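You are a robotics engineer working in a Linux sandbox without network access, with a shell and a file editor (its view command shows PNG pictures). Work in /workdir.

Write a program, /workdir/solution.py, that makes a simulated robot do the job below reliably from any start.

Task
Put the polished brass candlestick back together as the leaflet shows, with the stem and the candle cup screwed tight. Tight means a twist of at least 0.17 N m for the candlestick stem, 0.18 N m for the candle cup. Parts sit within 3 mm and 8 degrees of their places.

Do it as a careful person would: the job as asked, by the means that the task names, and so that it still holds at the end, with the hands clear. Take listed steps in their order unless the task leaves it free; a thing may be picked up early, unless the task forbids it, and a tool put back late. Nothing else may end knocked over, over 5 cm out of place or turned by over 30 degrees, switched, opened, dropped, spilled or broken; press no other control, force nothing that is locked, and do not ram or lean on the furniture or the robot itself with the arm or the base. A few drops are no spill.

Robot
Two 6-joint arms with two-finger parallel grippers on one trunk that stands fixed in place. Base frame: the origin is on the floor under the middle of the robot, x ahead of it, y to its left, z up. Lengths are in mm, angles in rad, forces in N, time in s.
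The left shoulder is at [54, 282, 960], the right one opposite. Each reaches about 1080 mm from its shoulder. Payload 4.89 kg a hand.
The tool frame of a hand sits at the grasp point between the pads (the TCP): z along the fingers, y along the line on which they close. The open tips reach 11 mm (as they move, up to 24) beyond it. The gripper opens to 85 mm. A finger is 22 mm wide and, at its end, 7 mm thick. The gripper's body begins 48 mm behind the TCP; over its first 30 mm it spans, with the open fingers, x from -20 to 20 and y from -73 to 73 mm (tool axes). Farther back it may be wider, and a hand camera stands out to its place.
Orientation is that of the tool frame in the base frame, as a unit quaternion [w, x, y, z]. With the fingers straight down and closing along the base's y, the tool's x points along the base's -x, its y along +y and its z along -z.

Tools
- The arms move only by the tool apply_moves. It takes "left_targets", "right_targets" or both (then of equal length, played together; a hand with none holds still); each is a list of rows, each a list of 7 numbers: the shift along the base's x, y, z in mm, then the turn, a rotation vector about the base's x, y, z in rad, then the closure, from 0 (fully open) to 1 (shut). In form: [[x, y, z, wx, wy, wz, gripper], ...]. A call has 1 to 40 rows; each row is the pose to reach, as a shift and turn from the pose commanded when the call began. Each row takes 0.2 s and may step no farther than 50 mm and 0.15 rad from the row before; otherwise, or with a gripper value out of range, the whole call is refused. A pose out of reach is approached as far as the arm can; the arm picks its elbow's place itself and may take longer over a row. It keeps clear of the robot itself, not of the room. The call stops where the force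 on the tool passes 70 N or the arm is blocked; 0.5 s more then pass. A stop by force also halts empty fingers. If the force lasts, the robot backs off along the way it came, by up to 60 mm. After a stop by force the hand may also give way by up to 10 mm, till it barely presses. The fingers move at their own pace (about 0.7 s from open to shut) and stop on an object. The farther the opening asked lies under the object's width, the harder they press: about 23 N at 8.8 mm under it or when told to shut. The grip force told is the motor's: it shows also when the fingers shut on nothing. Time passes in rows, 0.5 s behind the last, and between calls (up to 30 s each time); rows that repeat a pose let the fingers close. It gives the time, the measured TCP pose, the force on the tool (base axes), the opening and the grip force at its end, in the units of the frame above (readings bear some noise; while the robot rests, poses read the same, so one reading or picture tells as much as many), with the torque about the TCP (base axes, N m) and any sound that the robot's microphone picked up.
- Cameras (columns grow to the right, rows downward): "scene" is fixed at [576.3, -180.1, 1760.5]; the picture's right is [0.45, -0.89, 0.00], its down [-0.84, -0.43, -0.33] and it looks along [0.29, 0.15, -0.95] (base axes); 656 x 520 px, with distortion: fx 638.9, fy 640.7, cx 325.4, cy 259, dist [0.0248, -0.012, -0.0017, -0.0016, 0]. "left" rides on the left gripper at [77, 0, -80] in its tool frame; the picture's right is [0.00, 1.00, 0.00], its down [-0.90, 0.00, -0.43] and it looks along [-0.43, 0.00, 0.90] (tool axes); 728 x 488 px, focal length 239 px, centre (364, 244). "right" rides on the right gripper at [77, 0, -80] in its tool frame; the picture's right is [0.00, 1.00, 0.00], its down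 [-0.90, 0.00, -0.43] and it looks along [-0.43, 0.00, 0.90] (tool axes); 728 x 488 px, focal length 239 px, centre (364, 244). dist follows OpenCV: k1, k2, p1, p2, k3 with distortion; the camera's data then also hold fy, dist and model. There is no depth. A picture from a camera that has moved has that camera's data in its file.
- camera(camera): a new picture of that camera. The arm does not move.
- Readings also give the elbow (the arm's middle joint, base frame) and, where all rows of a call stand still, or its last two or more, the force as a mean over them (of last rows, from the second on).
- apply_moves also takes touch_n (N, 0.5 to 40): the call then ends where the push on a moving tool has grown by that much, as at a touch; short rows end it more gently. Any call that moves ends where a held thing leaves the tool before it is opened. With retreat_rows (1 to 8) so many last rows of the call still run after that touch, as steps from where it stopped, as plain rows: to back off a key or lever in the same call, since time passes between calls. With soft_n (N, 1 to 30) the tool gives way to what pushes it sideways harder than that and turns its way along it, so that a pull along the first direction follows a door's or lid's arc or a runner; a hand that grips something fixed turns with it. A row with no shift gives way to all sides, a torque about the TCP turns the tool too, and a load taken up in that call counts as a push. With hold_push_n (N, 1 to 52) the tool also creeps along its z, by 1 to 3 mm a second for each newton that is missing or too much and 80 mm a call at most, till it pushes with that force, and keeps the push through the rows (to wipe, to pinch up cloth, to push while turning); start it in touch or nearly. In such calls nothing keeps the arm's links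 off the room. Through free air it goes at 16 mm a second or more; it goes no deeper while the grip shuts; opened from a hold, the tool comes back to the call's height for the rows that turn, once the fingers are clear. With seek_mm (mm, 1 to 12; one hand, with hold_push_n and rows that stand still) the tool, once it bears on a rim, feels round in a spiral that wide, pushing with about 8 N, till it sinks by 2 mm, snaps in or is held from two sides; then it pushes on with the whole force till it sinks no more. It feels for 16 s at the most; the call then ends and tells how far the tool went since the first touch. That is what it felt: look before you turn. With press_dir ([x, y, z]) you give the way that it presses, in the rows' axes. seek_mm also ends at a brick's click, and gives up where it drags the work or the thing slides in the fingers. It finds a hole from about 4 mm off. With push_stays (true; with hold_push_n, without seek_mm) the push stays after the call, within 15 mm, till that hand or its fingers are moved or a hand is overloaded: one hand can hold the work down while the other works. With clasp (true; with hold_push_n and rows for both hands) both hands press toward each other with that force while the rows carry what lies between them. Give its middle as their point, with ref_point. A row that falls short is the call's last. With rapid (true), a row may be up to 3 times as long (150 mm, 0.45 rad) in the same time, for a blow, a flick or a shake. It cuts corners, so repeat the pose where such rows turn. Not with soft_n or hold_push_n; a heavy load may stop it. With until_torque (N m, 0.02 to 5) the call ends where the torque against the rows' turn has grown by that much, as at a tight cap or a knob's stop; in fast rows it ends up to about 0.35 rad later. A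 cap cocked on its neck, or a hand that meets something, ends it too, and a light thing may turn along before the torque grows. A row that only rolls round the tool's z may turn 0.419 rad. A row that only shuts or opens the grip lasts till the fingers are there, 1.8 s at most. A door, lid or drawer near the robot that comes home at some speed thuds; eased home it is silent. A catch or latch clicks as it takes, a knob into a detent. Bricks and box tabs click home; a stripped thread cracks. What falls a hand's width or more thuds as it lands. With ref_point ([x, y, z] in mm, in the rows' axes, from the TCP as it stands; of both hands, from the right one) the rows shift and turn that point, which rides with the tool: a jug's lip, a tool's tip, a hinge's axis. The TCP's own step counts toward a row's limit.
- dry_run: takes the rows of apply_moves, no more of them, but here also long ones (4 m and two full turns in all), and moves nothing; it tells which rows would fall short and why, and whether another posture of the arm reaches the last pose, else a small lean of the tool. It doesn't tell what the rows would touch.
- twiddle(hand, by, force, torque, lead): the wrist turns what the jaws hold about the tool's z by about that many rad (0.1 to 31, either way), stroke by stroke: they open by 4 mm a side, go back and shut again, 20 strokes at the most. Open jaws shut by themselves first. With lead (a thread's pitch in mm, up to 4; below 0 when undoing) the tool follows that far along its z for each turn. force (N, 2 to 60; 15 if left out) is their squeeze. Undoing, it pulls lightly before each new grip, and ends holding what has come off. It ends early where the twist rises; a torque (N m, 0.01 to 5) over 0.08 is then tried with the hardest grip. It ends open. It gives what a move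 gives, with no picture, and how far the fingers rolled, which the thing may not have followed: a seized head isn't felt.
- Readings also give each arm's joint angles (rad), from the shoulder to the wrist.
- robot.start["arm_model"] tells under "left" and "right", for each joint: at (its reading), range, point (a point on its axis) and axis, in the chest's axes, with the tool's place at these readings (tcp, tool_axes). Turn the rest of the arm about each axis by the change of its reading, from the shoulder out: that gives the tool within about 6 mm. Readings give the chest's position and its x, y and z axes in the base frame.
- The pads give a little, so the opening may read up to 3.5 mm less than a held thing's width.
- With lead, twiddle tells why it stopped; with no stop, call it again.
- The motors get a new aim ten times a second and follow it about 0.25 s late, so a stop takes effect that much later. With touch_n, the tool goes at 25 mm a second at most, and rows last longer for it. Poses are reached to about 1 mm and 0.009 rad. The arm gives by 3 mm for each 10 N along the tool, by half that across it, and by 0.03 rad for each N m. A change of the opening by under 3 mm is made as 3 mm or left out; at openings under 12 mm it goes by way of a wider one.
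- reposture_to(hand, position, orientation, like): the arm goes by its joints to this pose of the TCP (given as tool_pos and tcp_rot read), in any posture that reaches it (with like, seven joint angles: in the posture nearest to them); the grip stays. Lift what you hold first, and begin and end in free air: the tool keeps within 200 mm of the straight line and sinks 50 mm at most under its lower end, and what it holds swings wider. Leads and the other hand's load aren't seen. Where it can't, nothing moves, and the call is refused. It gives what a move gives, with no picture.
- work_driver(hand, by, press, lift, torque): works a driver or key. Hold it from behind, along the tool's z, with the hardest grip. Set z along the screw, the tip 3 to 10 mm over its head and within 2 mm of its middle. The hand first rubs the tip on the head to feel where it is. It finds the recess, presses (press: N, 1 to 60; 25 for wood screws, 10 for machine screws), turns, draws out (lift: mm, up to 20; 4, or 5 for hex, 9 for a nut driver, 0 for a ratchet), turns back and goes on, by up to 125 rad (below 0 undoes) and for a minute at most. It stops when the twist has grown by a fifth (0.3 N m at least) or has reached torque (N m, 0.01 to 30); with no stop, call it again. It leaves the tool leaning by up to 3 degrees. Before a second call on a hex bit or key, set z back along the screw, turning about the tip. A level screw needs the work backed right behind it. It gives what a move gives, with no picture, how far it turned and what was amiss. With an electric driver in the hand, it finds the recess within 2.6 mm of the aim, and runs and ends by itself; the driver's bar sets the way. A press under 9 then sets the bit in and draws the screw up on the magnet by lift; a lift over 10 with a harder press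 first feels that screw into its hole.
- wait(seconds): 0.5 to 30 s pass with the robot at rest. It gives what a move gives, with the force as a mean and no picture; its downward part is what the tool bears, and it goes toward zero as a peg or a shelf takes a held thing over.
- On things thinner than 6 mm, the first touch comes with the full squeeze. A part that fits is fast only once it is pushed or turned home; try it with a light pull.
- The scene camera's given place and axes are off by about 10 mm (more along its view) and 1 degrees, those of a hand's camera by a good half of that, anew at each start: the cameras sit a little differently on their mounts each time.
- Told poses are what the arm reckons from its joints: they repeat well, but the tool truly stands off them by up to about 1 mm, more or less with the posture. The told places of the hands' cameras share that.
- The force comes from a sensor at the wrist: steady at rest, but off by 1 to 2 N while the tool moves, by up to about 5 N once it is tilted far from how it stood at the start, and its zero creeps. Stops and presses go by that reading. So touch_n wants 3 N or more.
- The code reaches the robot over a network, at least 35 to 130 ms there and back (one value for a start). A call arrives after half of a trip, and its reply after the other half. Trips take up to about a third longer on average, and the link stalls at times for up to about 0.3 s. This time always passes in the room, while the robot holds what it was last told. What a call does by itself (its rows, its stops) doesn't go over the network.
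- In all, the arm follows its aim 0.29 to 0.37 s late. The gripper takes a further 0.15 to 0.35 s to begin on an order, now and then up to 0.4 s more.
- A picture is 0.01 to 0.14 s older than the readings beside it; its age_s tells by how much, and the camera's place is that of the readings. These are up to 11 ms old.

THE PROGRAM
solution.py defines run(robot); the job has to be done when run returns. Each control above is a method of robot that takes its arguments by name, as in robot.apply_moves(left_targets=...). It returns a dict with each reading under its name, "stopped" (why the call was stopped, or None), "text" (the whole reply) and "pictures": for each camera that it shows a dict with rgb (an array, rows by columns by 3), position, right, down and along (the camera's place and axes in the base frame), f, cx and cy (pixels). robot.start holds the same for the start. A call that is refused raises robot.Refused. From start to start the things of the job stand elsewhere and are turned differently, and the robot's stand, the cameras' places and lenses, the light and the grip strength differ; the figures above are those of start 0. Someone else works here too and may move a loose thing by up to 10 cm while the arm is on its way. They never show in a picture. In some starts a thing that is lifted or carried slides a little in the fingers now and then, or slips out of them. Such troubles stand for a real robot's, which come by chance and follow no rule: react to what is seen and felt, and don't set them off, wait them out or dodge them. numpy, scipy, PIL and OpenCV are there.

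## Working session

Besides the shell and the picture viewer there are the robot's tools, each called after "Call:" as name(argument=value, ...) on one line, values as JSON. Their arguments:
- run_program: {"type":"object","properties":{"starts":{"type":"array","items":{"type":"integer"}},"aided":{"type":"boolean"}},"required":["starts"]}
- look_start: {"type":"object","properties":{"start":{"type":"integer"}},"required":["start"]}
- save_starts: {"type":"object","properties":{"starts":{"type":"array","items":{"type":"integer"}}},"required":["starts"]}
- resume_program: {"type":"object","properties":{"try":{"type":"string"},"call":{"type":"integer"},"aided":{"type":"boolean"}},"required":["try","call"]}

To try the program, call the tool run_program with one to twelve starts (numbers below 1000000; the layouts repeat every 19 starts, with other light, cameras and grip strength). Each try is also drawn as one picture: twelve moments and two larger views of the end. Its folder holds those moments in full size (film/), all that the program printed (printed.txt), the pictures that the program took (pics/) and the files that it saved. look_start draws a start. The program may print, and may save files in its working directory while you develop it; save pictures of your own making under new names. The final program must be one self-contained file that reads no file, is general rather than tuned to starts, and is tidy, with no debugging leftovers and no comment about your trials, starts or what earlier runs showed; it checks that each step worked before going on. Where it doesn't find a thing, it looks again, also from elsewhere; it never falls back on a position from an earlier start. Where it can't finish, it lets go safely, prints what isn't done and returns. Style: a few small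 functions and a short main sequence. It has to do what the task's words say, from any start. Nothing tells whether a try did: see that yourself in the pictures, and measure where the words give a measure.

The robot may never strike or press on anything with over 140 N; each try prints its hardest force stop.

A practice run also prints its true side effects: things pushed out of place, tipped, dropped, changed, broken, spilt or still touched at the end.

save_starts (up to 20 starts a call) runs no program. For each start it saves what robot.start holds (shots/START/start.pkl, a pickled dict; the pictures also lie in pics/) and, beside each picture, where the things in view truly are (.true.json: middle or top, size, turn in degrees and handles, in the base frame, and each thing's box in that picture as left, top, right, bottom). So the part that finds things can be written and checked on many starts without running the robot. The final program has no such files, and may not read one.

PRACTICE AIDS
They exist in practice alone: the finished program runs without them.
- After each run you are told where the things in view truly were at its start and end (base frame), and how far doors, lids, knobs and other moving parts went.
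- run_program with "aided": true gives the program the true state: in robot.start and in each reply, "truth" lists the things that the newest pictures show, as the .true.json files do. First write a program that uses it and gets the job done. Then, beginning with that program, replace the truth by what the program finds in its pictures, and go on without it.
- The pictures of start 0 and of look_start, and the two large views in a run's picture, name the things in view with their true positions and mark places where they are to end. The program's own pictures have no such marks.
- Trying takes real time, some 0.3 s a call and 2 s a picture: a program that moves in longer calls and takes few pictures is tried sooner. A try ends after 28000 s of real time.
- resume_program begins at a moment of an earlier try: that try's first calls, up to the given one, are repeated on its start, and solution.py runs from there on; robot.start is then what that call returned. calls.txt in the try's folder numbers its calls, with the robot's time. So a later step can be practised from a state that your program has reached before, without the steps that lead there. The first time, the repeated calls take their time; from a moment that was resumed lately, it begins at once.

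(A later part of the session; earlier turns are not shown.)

```bash
cd /workdir; cat src/a_shapes.py src/b_parts.py
```

```text
from collections import namedtuple
from functools import lru_cache
from itertools import permutations, product

import cv2
import numpy as np
from scipy.spatial.transform import Rotation

inv, norm = np.linalg.inv, np.linalg.norm


# ---------------------------------------------------------------- geometry

def frame(position=(0, 0, 0), turn=(0, 0, 0)):
    """A pose as a 4 x 4 matrix, from a position and a rotation vector."""
    pose = np.eye(4)
    pose[:3, :3], pose[:3, 3] = Rotation.from_rotvec(turn).as_matrix(), position
    return pose


def downward(position, yaw=0, lean=0):
    """A tool pose with the fingers down. At yaw 0 the camera is on the robot's side and a lean points the tips away."""
    return frame(position, (0, 0, np.radians(yaw))) @ frame(turn=(0, np.radians(180 - lean), 0))


def raised(pose, height):
    return frame((0, 0, height)) @ pose


def carry(pose, points):
    return points @ pose[:3, :3].T + pose[:3, 3]


def turn_of(pose):
    return Rotation.from_matrix(pose[:3, :3]).as_rotvec()


def change_between(start, goal):
    """The shift and the turn that lead from one pose to another."""
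    return np.r_[goal[:3, 3] - start[:3, 3], turn_of(goal @ inv(start))]


def part_way(start, goal, share):
    change = share * change_between(start, goal)
    return frame(start[:3, 3] + change[:3], change[3:]) @ frame(turn=turn_of(start))


def unit(vectors):
    return vectors / (norm(vectors, axis=-1, keepdims=True) + 1e-9)


def between(a, b, gap):
    """Points spread from a to b, about gap apart."""
    count = int(norm(np.subtract(b, a)) / gap) + 1
    return np.add(a, np.multiply.outer((np.arange(count) + 0.5) / count, np.subtract(b, a)))


class Solid:
    """An anticlockwise outline, spun round z or, given a span, drawn out along the last of its axes."""

    def __init__(self, outline, span=None, axes=(0, 1, 2)):
        self.outline, self.span, self.axes = np.array(outline, float), span, list(axes)
        self.origin = self.outline.min(0) - 30
        mask = np.zeros((4 * (np.ptp(self.outline, axis=0) + 60)).astype(int)[::-1], np.uint8)
        cv2.fillPoly(mask, [np.int32(64 * (self.outline - self.origin))], 1, shift=4)
        self.field = (cv2.distanceTransform(1 - mask, cv2.DIST_L2, 5) - cv2.distanceTransform(mask, cv2.DIST_L2, 5)) / 4
        ends = span or np.arange(4) * np.pi / 2
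        self.corners = np.concatenate([self.place(self.outline, end) for end in ends])
        self.middle = (self.corners.min(0) + self.corners.max(0)) / 2
        self.radius = norm(self.corners - self.middle, axis=1).max() + 0.5

    def place(self, flat, third):
        """Points or directions of the outline's plane in space, at a depth or at an angle round z."""
        u, v, third = np.broadcast_arrays(flat[..., 0], flat[..., 1], third)
        if self.span:
            return np.stack([u, v, third], -1)[..., np.argsort(self.axes)]
        return np.stack([u * np.cos(third), u * np.sin(third), v], -1)

    def distance(self, points):
        """Roughly how far points lie outside; below zero within."""
        u, v, depth = np.moveaxis(points[..., self.axes], -1, 0)
        if not self.span:
            u, v = np.hypot(u, v), depth
        rows, columns = self.field.shape
        flat = self.field[np.clip(4 * (v - self.origin[1]) + 0.5, 0, rows - 1).astype(int),
                          np.clip(4 * (u - self.origin[0]) + 0.5, 0, columns - 1).astype(int)]
        return np.maximum(flat, np.maximum(self.span[0] - depth, depth - self.span[1])) if self.span else flat

    def seams(self):
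        """Samples along the edges between facets: point, direction and the two facets' normals."""
        found = []
        following = np.roll(self.outline, -1, 0)
        along = unit(following - self.outline)
        normals = along[:, ::-1] * [1, -1]
        for a, b, step, normal, before in zip(self.outline, following, along, normals, np.roll(normals, 1, 0)):
            side = between(a, b, 1.5)
            if self.span:
                up = self.place(np.zeros(2), 1)
                found.append((self.place(a, between(*self.span, 1.5)), up, self.place(before, 0), self.place(normal, 0)))
                found += [(self.place(side, end), self.place(step, 0), self.place(normal, 0), sign * up)
                          for end, sign in zip(self.span, (-1, 1))]
                continue
            if a[0] > 0:
                ring = between(0, 2 * np.pi, min(1.5 / a[0], 0.25))
                found.append((self.place(a, ring), self.place(np.array([1, 0]), ring + np.pi / 2),
                              self.place(before, ring), self.place(normal, ring)))
            if max(a[0], b[0]) > 0:
                ring = np.arange(40)[:, None] * np.pi / 20
                found.append((self.place(side, ring), self.place(step, ring),
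                              self.place(normal, ring - np.pi / 40), self.place(normal, ring + np.pi / 40)))
        return np.concatenate([np.stack(np.broadcast_arrays(*seam), -2).reshape(-1, 4, 3) for seam in found])


def box(x, y, z):
    return Solid([(x[0], y[0]), (x[1], y[0]), (x[1], y[1]), (x[0], y[1])], z)


def mirrored(half):
    return list(half) + [(-u, v) for u, v in half[::-1] if u]


def first_hit(bodies, eye, points):
    """How far from the eye the line through each point first meets one of the (part, pose) bodies."""
    hit = np.full(len(points), np.inf)
    for part, pose in bodies:
        start, rays = carry(inv(pose), eye), unit(points - eye) @ pose[:3, :3]
        for solid in part.solids:
            nearest = rays @ (solid.middle - start)
            chord = solid.radius ** 2 - norm(solid.middle - start) ** 2 + nearest ** 2
            near = np.flatnonzero((chord > 0) & (nearest > 0))
            reach = nearest[near, None] + np.sqrt(chord[near, None]) * np.linspace(-1, 1, 60)
            if len(near):
                inside = solid.distance(start + reach[..., None] * rays[near, None]) < 0
                hit[near] = np.minimum(hit[near], np.where(inside, reach, np.inf).min(1))
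    return hit


def cloud(bodies):
    """Points spread over some (part, pose) bodies."""
    return np.concatenate([np.empty((0, 3)), *(carry(pose, part.sample) for part, pose in bodies)])


def gap(bodies, points):
    """How near some points come to the (part, pose) bodies, up to 25 mm."""
    return min(part.distance(carry(inv(pose), points)).min(initial=25) for part, pose in bodies)


# ---------------------------------------------------------------- the parts and the gripper

class Part:
    """A rigid thing. Its origin is the middle of its underside, its z points up as it is to stand."""

    def __init__(self, name, solids, colour="brass", seams=()):
        self.name, self.solids, self.colour = name, solids, colour
        self.points, self.along, self.left, self.right = np.concatenate([*seams, *(s.seams() for s in solids)]).swapaxes(0, 1)
        self.sharp = (self.left * self.right).sum(1) < 0.88
        self.middle = (self.points.min(0) + self.points.max(0)) / 2
        self.sample = self.points[np.unique(self.points // 4, axis=0, return_index=True)[1]]
        self.round = not any(solid.span for solid in solids)

    def distance(self, points):
        return np.min([solid.distance(points) for solid in self.solids], 0)

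    def stood(self, pose, level):
        """The pose, raised or lowered till the lowest point is on a level."""
        return raised(pose, level - carry(pose, self.points)[:, 2].min())

    def top(self, pose):
        return carry(pose, self.points)[:, 2].max()


MOUNT = np.array([[0, -0.90259, -0.4305, 77], [1, 0, 0, 0], [0, -0.4305, 0.90259, -80], [0, 0, 0, 1]])
NODES = [corner for z in (19.1, 37.3, 55.5) for corner in ((8.5, z - 3.3), (10.6, z), (8.6, z + 3.5))]
WING = [(6, 0), (6, 51.3), (14.4, 45.3), (24.4, 40.8), (33.6, 43.6), (39, 53.5), (35.6, 65.8), (27.8, 71.2), (41, 75), (50.5, 87.5),
        (53.2, 103), (47.5, 112.3), (34.4, 111.8), (18.2, 103), (6, 91), (4.5, 97.7), (0, 100.7)]
FOOT = Part("foot", [Solid([(0, 0), (61.8, 0), (61.6, 4.5), (53.3, 10.6), (50.5, 13), (24, 21), (13, 32), (13, 40), (3.7, 40), (3.7, 60.3),
                            (2.8, 62), (0, 62)])])
COLLAR = Part("collar", [Solid([(4.1, 0), (21, 0), (23.2, 8.7), (14, 11.5), (4.1, 12)])])
STEM = Part("stem", [Solid([(0, 0), (11.2, 0), (11.2, 2.7), (8.6, 8.3), *NODES, (8.6, 69), (12, 73), (12, 75), (3.8, 75), (3.8, 100.3),
                            (2.8, 102), (0, 102)])])
BRACKET = Part("bracket", [Solid([(4.2, 0), (11.5, 0), (11.5, 13.8), (4.2, 13.8)]), box((10, 41), (-3.7, 3.7), (0, 8.8)),
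                           box((40.8, 51.2), (-9.2, 9.2), (0, 24)), box((43.9, 48.1), (-6.3, 6.3), (20, 24))])
PAN = Part("pan", [Solid([(4, 0), (27.4, 0), (29.1, 10.8), (26.3, 11), (26.1, 4), (4, 4)])])
CUP = Part("cup", [Solid([(0, 0), (11.5, 0), (11.3, 10.6), (13.5, 13), (15.3, 34), (12, 34), (10.9, 32), (10.8, 14), (0, 14)])])
CANDLE = Part("candle", [Solid([(0, 0), (10.1, 0), (10.1, 80), (3.5, 85), (0, 85)])], colour="wax")
SCREEN = Part("screen", [Solid(mirrored(WING), (-1.5, 1.5), (1, 2, 0))])
STANDS = {STEM: Part("peg", [box((-4, 4), (-4, 4), (0, 12))]),
          CANDLE: Part("holder", [Solid([(11, 0), (17, 0), (17, 12), (11, 12)])]),
          SCREEN: Part("holder and peg", [box((-9, 9), (-13, 13), (0, 18)), box((-135, -127), (-43, -35), (0, 7))])}
LIGHT_BOARD = Part("board under the screen", [box((-203, 83), (-135, 135), (-8, 0))])
WRIST = Part("camera and wrist", [box((38, 110), (-28, 28), (-130, -70)), box((-45, 45), (-45, 45), (-290, -150))])


@lru_cache(20)
def joined(*layers):
    """Round parts on one axis, each given with its height, as one part."""
    return Part("candlestick", [Solid(solid.outline + (0, height)) for part, height in layers for solid in part.solids])


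def tip_of(width):
    """How far the finger tips reach beyond the TCP at an opening."""
    return np.sqrt(57.15 ** 2 - (width / 2 - 4.9) ** 2) - 32


@lru_cache(100)
def gripper(width):
    """The fingers, their links and the gripper's body, in the tool frame."""
    y, z = width / 2, tip_of(width)
    pad = [(y, z), (y, z - 38), (y + 14, z - 38), (y + 13, z - 19), (y + 7, z)]
    links = [(y, z - 44), (6, -90), (52 + y / 2.3, -96), (y + 31, z - 53), (y + 24, z - 46), (y + 8, z - 39)]
    body = [(-38, -150), (38, -150), (38, -72), (14, -49), (-14, -49), (-38, -72)]
    fingers = [Solid(np.multiply(outline, (side, 1)), (-half, half), (1, 2, 0))
               for side in (1, -1) for outline, half in ((pad, 11), (links, 19))]
    return Part("gripper", [*fingers, Solid(body, (-38, 38), (0, 2, 1))])


def open_hand():
    """The straight stretches of the open gripper's outline, as its own camera sees it."""
    lines = np.array([
        [(-10.56, 42.66, -24), (-10.49, 42.67, 6)], [(-5.8, 42.73, 10.76), (6.1, 42.74, 10.78)],
        [(9.59, 43.74, 9.14), (9.92, 48, 8.96)], [(11.39, 48.73, 5), (11.26, 48.84, 0)],
        [(7.34, 55.53, -10), (7.56, 55.5, -21)], [(7.46, 62.2, -32.12), (7.58, 66.79, -33.89)],
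        [(12.34, 73.25, -43.1), (12.38, 71.25, -58.75)], [(17.59, 35.87, -59.67), (17.77, 31.29, -64.99)],
        [(10.69, 7, -48.85), (10.86, 12, -48.86)]])
    seams = []
    for a, b in [*lines, *lines[:, ::-1] * (1, -1, 1)]:
        points = between(a, b, 0.5)
        sight = unit(MOUNT[:3, 3] - points)
        outward = np.cross(sight, unit(b - a))
        seams.append(np.stack(np.broadcast_arrays(points, unit(b - a), outward + sight, outward - sight), 1))
    return Part("gripper", [], "black", seams)
```

```bash
cd /workdir; cat src/c_vision.py src/d_find.py
```

```text
# ---------------------------------------------------------------- fitting a part to pictures

def likeness_to(colour, rgb):
    """How like a colour each pixel of a picture is."""
    red, green, blue = np.moveaxis(np.log(rgb + 8), -1, 0)
    bright = np.clip((green - 4.4) / 0.4, 0, 1)
    brass = np.clip((green - blue - 0.18) / 0.2, 0, 1)
    return {"brass": brass,
            "wax": (1 - brass) * np.clip((green - 4) / 0.5, 0, 1),
            "white": np.clip((0.16 - abs(red - blue)) / 0.1, 0, 1) * bright,
            "wood": np.clip((0.08 - abs(green - blue - 0.145)) / 0.04, 0, 1) * bright,
            "black": 5.5 - green}[colour]


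class View:
    """A picture with its camera's pose and the grippers that may hide something in it."""

    def __init__(self, picture, pose, gains, hands=()):
        self.pose, self.hands, self.size = pose, hands, np.array(picture["rgb"].shape[1::-1])
        self.focal, self.centre = picture["f"], np.array([picture["cx"], picture["cy"]]) - 0.5
        self.rgb, self.gains, self.colour, self.layer = picture["rgb"], np.float32(gains), None, None

    def project(self, points):
        seen = (points - self.pose[:3, 3]) @ self.pose[:3, :3]
        return self.centre + self.focal * seen[..., :2] / np.maximum(seen[..., 2:], 1)

    def read(self, colour, pixels):
        """Red, green, blue and the likeness to a colour at an array of pixels."""
        if colour != self.colour:
            rgb = cv2.GaussianBlur(self.rgb * self.gains, (0, 0), 0.6)
            self.colour, self.layer = colour, np.dstack([rgb, likeness_to(colour, rgb)])
        return cv2.remap(self.layer, pixels.astype(np.float32), None, cv2.INTER_LINEAR)


class Edges:
    """The edges of a part that one view should show: points on the part, and their normals in the picture."""

    def __init__(self, part, pose, view, others=(), most=600):
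        self.view, self.colour, eye = view, part.colour, view.pose[:3, 3]
        sight = carry(inv(pose), eye) - part.points
        left, right = (sight * part.left).sum(1) > 0, (sight * part.right).sum(1) > 0
        index = np.flatnonzero((left != right) | (left & right & part.sharp))
        stride = len(index) // (2 * most) + 1
        index = index[::stride]
        points = carry(pose, part.points[index])
        beside = points + 0.5 * unit(part.left + part.right)[index] @ pose[:3, :3].T
        pixels, depth = view.project(points), norm(points - eye, axis=1)
        along = view.project(points + part.along[index] @ pose[:3, :3].T) - pixels
        normals = unit(along[:, ::-1] * [1, -1])
        normals *= np.sign((normals * (view.project(beside) - pixels)).sum(1, keepdims=True) + 1e-9)
        hit = first_hit([(part, pose), *others], eye, beside)
        seen = (np.minimum(hit, first_hit(view.hands, eye, beside)) > depth - 1) & (abs(pixels - view.centre) < view.size / 2 - 4).all(1)
        self.points, self.normals = part.points[index][seen], normals[seen]
        self.length, self.outer = stride * np.minimum(1.5 * norm(along[seen], axis=1), 3), np.isinf(hit[seen])

    def contrast(self, pixels, gap):
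        """How sharply the picture changes across the edges, were they at these pixels, and how well that suits the part."""
        inner, outer = (self.view.read(self.colour, pixels + side * gap * self.normals) for side in (-1, 1))
        step = inner - outer
        change = norm(step[..., :3], axis=-1) / (norm((inner + outer)[..., :3], axis=-1) / 2 + 100)
        return change, change / (change + 0.08) + self.outer * np.clip(step[..., 3], -1, 1)

    def offsets(self, pixels, reach):
        """How far along its normal each edge lies from these pixels, and how far that can be trusted."""
        shifts = np.linspace(-1, 1, 21)[:, None] * (2 * reach + 1)
        change, match = self.contrast(pixels + shifts[..., None] * self.normals, 0.6)
        weight = (change * np.maximum(match, 0.01)) ** 2 * np.exp(-0.5 * (shifts / (reach + 0.5)) ** 2) + 1e-12
        weight /= weight.sum(0)
        offset = (weight * shifts).sum(0)
        blur = (weight * (shifts - offset) ** 2).sum(0)
        return offset, self.length * (weight * np.maximum(match, 0)).sum(0) ** 2 / (0.3 + blur) / (1 + (offset / reach) ** 2) ** 2


def freedom(shift, turn=(0, 0, 0), pose=np.eye(4), lever=(0, 0, 0)):
    """How far a pose may be off along and about the axes of another, in mm and degrees, as six directions of change.

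    The lever leads from the point that the part turns about to its middle."""
    slack = np.diag([*shift, *np.radians(turn)]) @ np.kron(np.eye(2), pose[:3, :3].T)
    slack[:, :3] += np.cross(slack[:, 3:], lever)
    return slack


def moved(part, pose, points, changes):
    """Points of a part after each of some changes of its pose: a shift, and a turn about its middle."""
    turns = Rotation.from_rotvec(changes[:, 3:]).as_matrix()
    middle = carry(pose, part.middle)
    return (carry(pose, points) - middle) @ turns.swapaxes(1, 2) + (middle + changes[:, :3])[:, None]


def changed(part, pose, change):
    middle = carry(pose, part.middle)
    return frame(middle + change[:3], change[3:]) @ frame(-middle) @ pose


def search(part, pose, views, slack, others=()):
    """The pose near the given one whose edges suit the pictures best, by narrowing random trials."""
    rng = np.random.default_rng(0)
    edges = [e for e in (Edges(part, pose, view, others, most=120) for view in views) if len(e.points)]
    trials = np.vstack([np.zeros(6), rng.standard_normal((400, 6))])
    for _ in range(6):
        score = -0.005 * (trials ** 2).sum(1)
        for e in edges:
            pixels = e.view.project(moved(part, pose, e.points, trials @ slack))
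            gap = np.clip(0.6 * pixels.std(0).mean(), 1, 0.06 * np.ptp(pixels[0], axis=0).max() + 1)
            score += e.contrast(pixels, gap)[1] @ e.length / (e.length.sum() + 30) / len(edges)
        best = trials[np.argsort(-score)[:20]]
        trials = np.vstack([best, best[rng.integers(20, size=200)] + rng.multivariate_normal(np.zeros(6), 0.6 * np.cov(best.T), 200)])
    return changed(part, pose, trials[0] @ slack)


def refine(part, pose, views, slack, others=(), reaches=(2, 1.5, 1, 0.7, 0.7)):
    """Settle a nearly right pose on the pictures' edges, by least squares."""
    change = np.zeros(6)
    edges = [e for e in (Edges(part, pose, view, others) for view in views) if len(e.points)]
    for reach in reaches:
        system, pull = np.eye(6), -change
        for e in edges:
            pixels = e.view.project(moved(part, pose, e.points, (change + np.eye(7, 6, -1) / 100) @ slack))
            slopes = ((pixels[1:] - pixels[0]) * e.normals).sum(-1) * 100
            offset, trust = e.offsets(pixels[0], reach)
            system += 0.1 * slopes * trust @ slopes.T
            pull += 0.1 * slopes @ (trust * offset)
        change += np.linalg.solve(system, pull)
    return changed(part, pose, change @ slack)


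def quality(part, pose, views, others=()):
    """From 0 to about 1: how well the pictures show the part at this pose."""
    edges = [e for e in (Edges(part, pose, view, others) for view in views) if len(e.points)]
    matched = sum(e.contrast(e.view.project(carry(pose, e.points))[None], 1.2)[1][0] @ e.length for e in edges)
    return matched / (30 + sum(e.length @ (1 + e.outer * (0.2 if part.colour == "wax" else 1)) for e in edges))


def track(part, guesses, views, slack, others=()):
    """The best fit that any of the guesses leads to, and its quality."""
    poses = [refine(part, search(part, guess, views, slack, others), views, slack, others) for guess in guesses]
    return max(((pose, quality(part, pose, views, others)) for pose in poses), key=lambda fit: fit[1])


# ---------------------------------------------------------------- finding a part anywhere on the table

TABLE, BOARD = 740, 748
CELL = 4
GRID = np.stack(np.meshgrid(np.arange(440, 1100, CELL), np.arange(-700, 700, CELL), indexing="ij"), -1)


def likeness(views, colour, height):
    """For each view, how like a colour the level plane at a height looks; NaN outside the picture."""
    points = np.dstack([GRID, np.full(GRID.shape[:2], height)])
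    pixels = [view.project(points) for view in views]
    return np.array([np.where((abs(p - view.centre) < view.size / 2 - 1).all(-1), view.read(colour, p)[..., 3], np.nan)
                     for view, p in zip(views, pixels)])


def rests(part):
    """The turns in degrees by which a part may come to rest, upright first."""
    lying = {FOOT: [], COLLAR: [], PAN: [], BRACKET: [(90, 0, 0), (-90, 0, 0)]}.get(part, [(0, 90, 0)])
    return [(0, 0, 0), *lying, *[(180, 0, 0)] * (part in (COLLAR, BRACKET, PAN, CUP))]


def resting(part, rest):
    """The poses of a part that rests in one way on a level top at the origin."""
    pose = part.stood(frame(turn=np.radians(rest)) @ frame(-part.middle), 0)
    alike = part.round and abs(pose[2, 2]) > 0.5
    return [frame(turn=(0, 0, np.radians(yaw))) @ pose for yaw in range(0, 360, 360 if alike else 20)]


def likely_poses(part, views, known, rest):
    """The poses at which the pictures show most of the part's colour within it and least around it."""
    level, heights = (TABLE + BOARD) / 2, np.arange(2, 116, CELL)
    seen = [likeness(views, "white" if part is CANDLE else "brass", level + height) for height in heights]
    volume = np.float32([np.nansum(layer, 0) / (np.isfinite(layer).sum(0) + 0.5) for layer in seen])
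    across = np.arange(-18, 19) * CELL
    cells = np.stack(np.meshgrid(heights, across, across, indexing="ij"), -1)[..., [1, 2, 0]]
    poses, scores = resting(part, rest), []
    for pose in poses:
        distance = part.distance(carry(inv(pose), cells))
        inside, around = distance < 1, (distance > 6) & (distance < 16)
        kernel = np.float32(inside / inside.sum() - around / around.sum())
        scores.append(sum(cv2.filter2D(layer, -1, k) for layer, k in zip(volume, kernel) if k.any()))
    best, which = np.max(scores, 0), np.argmax(scores, 0)
    for other, pose in known:
        best[other.distance(carry(inv(pose), np.dstack([GRID, np.full(best.shape, level + 4)]))) < 8] = 0
    found = []
    for _ in range(5):
        peak = np.unravel_index(best.argmax(), best.shape)
        found.append(frame((*GRID[peak], level)) @ poses[which[peak]])
        best[norm(GRID - GRID[peak], axis=-1) < 30] = 0
    return found


def spin(part, pose):
    """The leeway in degrees for a part's turn about the upright: none where such a turn does not show."""
    return 0 if part.round and abs(pose[2, 2]) > 0.8 else 10


def settle(part, guess, views, others):
    """The best fit near a guess of a part that rests on the table, on a board or askew, and its quality."""
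    turn = spin(part, guess)
    fits = [track(part, [part.stood(guess, level)], views, freedom((5, 5, 0.5), (0, 0, turn)), others) for level in (BOARD, TABLE)]
    tilts = [(0, 0, 0, 0.2 * np.cos(angle), 0.2 * np.sin(angle), 0) for angle in np.arange(5) * 2 * np.pi / 5]
    askew = [part.stood(changed(part, guess, np.array(tilt)), TABLE) for tilt in tilts]
    pose, fit = track(part, [part.stood(guess, BOARD), *askew], views, freedom((4, 4, 2), (5, 5, turn)), others)
    afloat = min(abs(part.stood(pose, level) - pose)[2, 3] for level in (BOARD, TABLE))
    return max(*fits, (pose, fit - 0.015 - 0.005 * afloat), key=lambda fit: fit[1])
```

```bash
cd /workdir; cat src/e_hand.py src/f_bench.py
```

```text
# ---------------------------------------------------------------- a hand

class Trouble(Exception):
    """A step that did not go as it should."""


class Hand:
    """One arm with its gripper and camera, and the part it holds: its pose in the tool frame, and where it came from."""

    def __init__(self, robot, name):
        self.robot, self.name, self.side = robot, name, 1 if name == "left" else -1
        self.home = downward((620, 330 * self.side, 1020))
        self.opening, self.mount, self.gains = 85, None, None
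        self.part = self.held = self.origin = None
        self.read(robot.start)

    def read(self, reply):
        """Take up the readings of a reply, and tell why its call was stopped, if it was."""
        w, *xyz = reply[f"{self.name}_tcp_rot"]
        self.pose = frame(reply[f"{self.name}_tool_pos"], Rotation.from_quat([*xyz, w]).as_rotvec())
        self.width = reply[f"{self.name}_grip_width"]
        self.force = reply[f"{self.name}_wrist_force"]  # dbg
        return reply["stopped"]

    def play(self, changes, **options):
        rows = [[*map(float, change), 1 - self.opening / 85] for change in changes]
        return self.read(self.robot.apply_moves(**{f"{self.name}_targets": rows}, **options))

    def move(self, goal, step=35, **options):
        """Go straight to a pose, or with touch_n till something is touched."""
        change = change_between(self.pose, goal)
        count = int(min(max(norm(change[:3]) / step, norm(change[3:]) / 0.11) + 1, 38))
        stopped = self.play([change * min(row / count, 1) for row in range(1, count + 3)], **options)
        if stopped: dbg("   stop", self.name, stopped[:90], self.pose[:3, 3], self.force)  # dbg
        if stopped and not options:
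            raise Trouble(f"the {self.name} hand {stopped}")
        return stopped

    def ease(self, goal):
        """Go slowly to a pose among the parts, and no farther than to a touch."""
        if self.move(goal, step=5, touch_n=5):
            raise Trouble(f"the {self.name} hand met something on its way down")

    def bring(self, pose, **options):
        """Move the held part to a pose."""
        return self.move(pose @ inv(self.held), **options)

    def over(self, pose):
        """How high the held part is over a pose."""
        return (self.pose @ self.held - pose)[2, 3]

    def spread(self, opening):
        self.opening = float(min(opening, 85))
        self.play(np.zeros((3, 6)))

    def back_off(self, height):
        """Draw back along the fingers, and then up, till the tips are at a height."""
        rise = height - cloud(self.bodies())[:, 2].min()
        if rise > 0:
            back = min(rise / max(-self.pose[2, 2], 0.01), 70)
            self.move(self.pose @ frame((0, 0, -back)))
            if rise + back * self.pose[2, 2] > 1:
                self.move(raised(self.pose, rise + back * self.pose[2, 2]))

    def posture(self, pose):
        """How far a tool pose is from the arm's full reach and from its wrist's dead point, and the last joint's angle."""
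        wrist = carry(pose, np.array([0, 0, -242])) - (60, 420 * self.side, 960)
        swing = np.arctan2(wrist[1], wrist[0]) + self.side * np.arcsin(min(134 / norm(wrist[:2]), 1))
        across = np.array([-np.sin(swing), np.cos(swing), 0])
        link = unit(np.cross(pose[:3, 2], across))
        spare = min(817 - norm(wrist - 100 * link + 134 * self.side * across), 200 * (0.93 - abs(across @ pose[:3, 2])))
        return spare, np.arctan2(-link @ pose[:3, 1], -link @ pose[:3, 0])

    def strain(self, *poses):
        """What it costs that some poses lie near the ends of the arm's reach or roll; infinite beyond them."""
        spare, roll = np.transpose([self.posture(pose) for pose in poses])
        spare, roll = spare.min(), abs(roll).max()
        return max(20 - spare, 0) + 50 * max(roll - 2.6, 0) if spare > 3 and roll < 2.93 else np.inf

    def bodies(self, pose=None, width=None):
        """The hand and its load, as they are or at another pose or opening."""
        pose = self.pose if pose is None else pose
        load = [(self.part, pose @ self.held)] if self.part else []
        return [(gripper(round(np.clip(width or self.width, 0, 85))), pose), (WRIST, pose), *load]

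    def shoot(self):
        """A picture, with the tool's pose as the picture's finer figures give it."""
        picture, pose = self.robot.camera(camera=self.name)["pictures"][self.name], self.pose.copy()
        pose[:3, :3] = np.transpose([picture[axis] for axis in ("right", "down", "along")]) @ MOUNT[:3, :3].T
        return picture, pose

    def calibrate(self, pictures):
        """Take the camera's colour cast from the table top, and its true seat from how it sees the open fingers."""
        pixels = np.concatenate([picture["rgb"][::4, ::4].reshape(-1, 3) for picture in pictures])
        self.gains = (189, 180, 160) / np.median(pixels[pixels[:, 1] >= np.percentile(pixels[:, 1], 70)], 0)
        views, fingers = [View(picture, MOUNT, self.gains) for picture in pictures], open_hand()
        slack = freedom((7, 4, 7), (0.35, 0.35, 0.35))
        self.mount = inv(refine(fingers, search(fingers, np.eye(4), views, slack), views, slack, reaches=(4, 3, 2, 1, 1))) @ MOUNT


# ---------------------------------------------------------------- the table and what is on it

FOUND, SHOWN = 0.48, 0.42  # the fit that a part needs to be found anywhere, and to be seen where it is expected
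SWEEPS = [[(720, 470, 990, 0, 0), (850, 310, 1000, 0, 5), (720, 140, 1010, 0, 5)],
          [(560, 430, 960, 0, -10), (830, 500, 960, 30, 5), (820, 170, 1010, -30, 10), (560, 130, 960, 0, -10)]]
DETOURS = [(-20, 150, 0), (0, 0, 70), (80, 100, 0), (-100, 100, 0), (-130, 0, 0)]


class Bench:
    """The two hands and what they know: the poses of the loose parts, of their stands, and of the parts seated on the foot."""

    def __init__(self, robot):
        self.robot, self.hands = robot, [Hand(robot, "left"), Hand(robot, "right")]
        self.loose, self.stands, self.seated, self.views, self.failed = {}, {}, {}, [], []

    def other(self, hand):
        return self.hands[hand is self.hands[0]]

    def holder(self, part):
        return next((hand for hand in self.hands if hand.part is part), None)

    def things(self, *but):
        """All that is known to be on the table, as (part, pose) bodies."""
        seated = {part: self.loose[FOOT] @ pose for part, pose in self.seated.items() if FOOT in self.loose}
        return [(part, pose) for part, pose in {**self.stands, **self.loose, **seated}.items() if part not in but]

    def view(self, hand, shot=None):
        picture, pose = shot or hand.shoot()
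        return View(picture, pose @ hand.mount, hand.gains, hand.bodies(pose)[:1] + self.other(hand).bodies()[:2])

    def aloft(self, hand, pose):
        """The pose, drawn back along the fingers till the hand and its load pass over the loose parts."""
        lowest = cloud(hand.bodies(pose))[:, 2].min()
        return pose @ frame((0, 0, min((TABLE + 155 - lowest) / min(pose[2, 2], -0.5), 0)))

    def route(self, hand, start, end):
        """The poses of a way that is clear of all that is known and within the wrist's roll, with as few stops as will do."""
        points = cloud(self.things() + self.other(hand).bodies())
        least = min(15, *(gap(hand.bodies(pose), points) - 1 for pose in (start, end)))
        shifts = np.multiply(DETOURS, (1, hand.side, 1))
        stops = [frame(shift) @ pose for shift in shifts for pose in (end, start)]
        stops = [start, end, *(pose for pose in [stops[0], hand.home, *stops[1:]] if hand.strain(pose) < np.inf)]

        @lru_cache(None)
        def clear(a, b):
            poses = [part_way(stops[a], stops[b], share) for share in np.linspace(0, 1, 25)]
            rolls = [hand.posture(pose)[1] for pose in poses]
            return abs(np.diff(rolls)).max() < 1 and all(gap(hand.bodies(pose), points) > least for pose in poses)

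        for count in range(4):
            for via in permutations(range(2, len(stops)), count):
                if all(map(clear, (0, *via), (*via, 1))):
                    return [stops[index] for index in (0, *via, 1)]
        raise Trouble(f"the {hand.name} hand has no free way")

    def travel(self, hand, goal):
        """Take a hand up, across and down to a pose."""
        for pose in [*self.route(hand, self.aloft(hand, hand.pose), self.aloft(hand, goal)), goal]:
            if abs(change_between(hand.pose, pose) * (1, 1, 1, 100, 100, 100)).max() > 2:
                hand.move(pose)

    def sweep(self, hand, stations):
        """Views of the table from some places on a hand's side."""
        shots = []
        for x, y, z, yaw, lean in stations:
            pose = downward((x, y * hand.side, z), yaw * hand.side, lean)
            if gap(hand.bodies(pose), cloud(self.things())) > 20:
                self.travel(hand, pose)
                shots.append(hand.shoot())
        self.travel(hand, hand.home)
        shots.append(hand.shoot())
        if hand.mount is None:
            hand.calibrate([picture for picture, _ in shots])
        return [self.view(hand, shot) for shot in shots]

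    def column(self):
        """The foot and the round brass parts on it, each with its height."""
        return [(FOOT, 0)] + [(part, pose[2, 3]) for part, pose in self.seated.items() if part.round and part is not CANDLE]

    def find(self, part, thorough):
        """Look for a part all over the table, upright or else fallen, and note its pose if the pictures show it well."""
        def nearest(pose):
            return sorted(self.views, key=lambda view: norm(view.pose[:3, 3] - pose[:3, 3]))[:5]

        known, best = self.things(), FOUND
        for rest in rests(part):
            guesses = likely_poses(part, self.views, self.things(*STANDS.values()), rest)
            if part is FOOT:
                fits = [track(joined(*self.column()), [part.stood(g, TABLE)], nearest(g), freedom((6, 6, 0.5))) for g in guesses]
                pose, fit = max(fits, key=lambda fit: fit[1])
            else:
                fits = [track(part, [g], nearest(g), freedom((5, 5, 5), (5, 5, spin(part, g))), known) for g in guesses]
                guess = guesses[np.argmax([fit for _, fit in fits])]
                pose, fit = settle(part, guess, nearest(guess), known)
            dbg(" find", part.name, np.round([f[1] for f in fits], 2), pose, fit, part=part)  # dbg
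            if fit > best:
                self.loose[part], best = pose, fit + 0.02
            if best > 0.62 and not thorough:
                break

    def survey(self, wanted):
        """Find anew all that is neither seated nor held, looking again from elsewhere for what does not show."""
        parts = [part for part in (FOOT, SCREEN, STEM, PAN, CANDLE, CUP, COLLAR, BRACKET)
                 if part not in self.seated and not self.holder(part)]
        self.views, before = [], self.loose
        for stations in SWEEPS:
            self.views += [view for hand in self.hands for view in self.sweep(hand, stations)]
            self.loose = {}
            for part in parts:
                self.find(part, thorough=part is wanted)
            missing = [part for part in parts if part not in self.loose]
            self.loose = {**before, **self.loose}
            if not missing:
                break
        lost = [part.name for part in missing if part in (FOOT, wanted) or part not in before]
        if lost:
            raise Trouble("not found: " + ", ".join(lost))
        if not self.stands:
            self.note_stands()

    def note_stands(self):
        """Note the holders and pegs of the boards, which go with the parts that stand in them."""
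        screen = self.loose[SCREEN]
        for part, stand in STANDS.items():
            self.stands[stand] = frame(self.loose[part][:3, 3], (0, 0, np.arctan(screen[1, 0] / screen[0, 0])))

    def bare_table(self):
        """For each cell of the grid, how far the bare table top reaches round it, the foot aside."""
        points = np.dstack([GRID, np.full(GRID.shape[:2], TABLE + 4)])
        bare = np.sort(np.nan_to_num(likeness(self.views, "wood", TABLE)), 0)[-2] > 0.5
        bare |= norm(GRID - self.loose[FOOT][:2, 3], axis=-1) < 72
        bare = cv2.medianBlur(np.uint8(bare), 3) > 0
        for part, pose in [(LIGHT_BOARD, self.stands[STANDS[SCREEN]]), *self.things(FOOT)]:
            bare &= part.distance(carry(inv(pose), points)) > 5
        return CELL * cv2.distanceTransform(np.pad(np.uint8(bare), 1), cv2.DIST_L2, 5)[1:-1, 1:-1]
```

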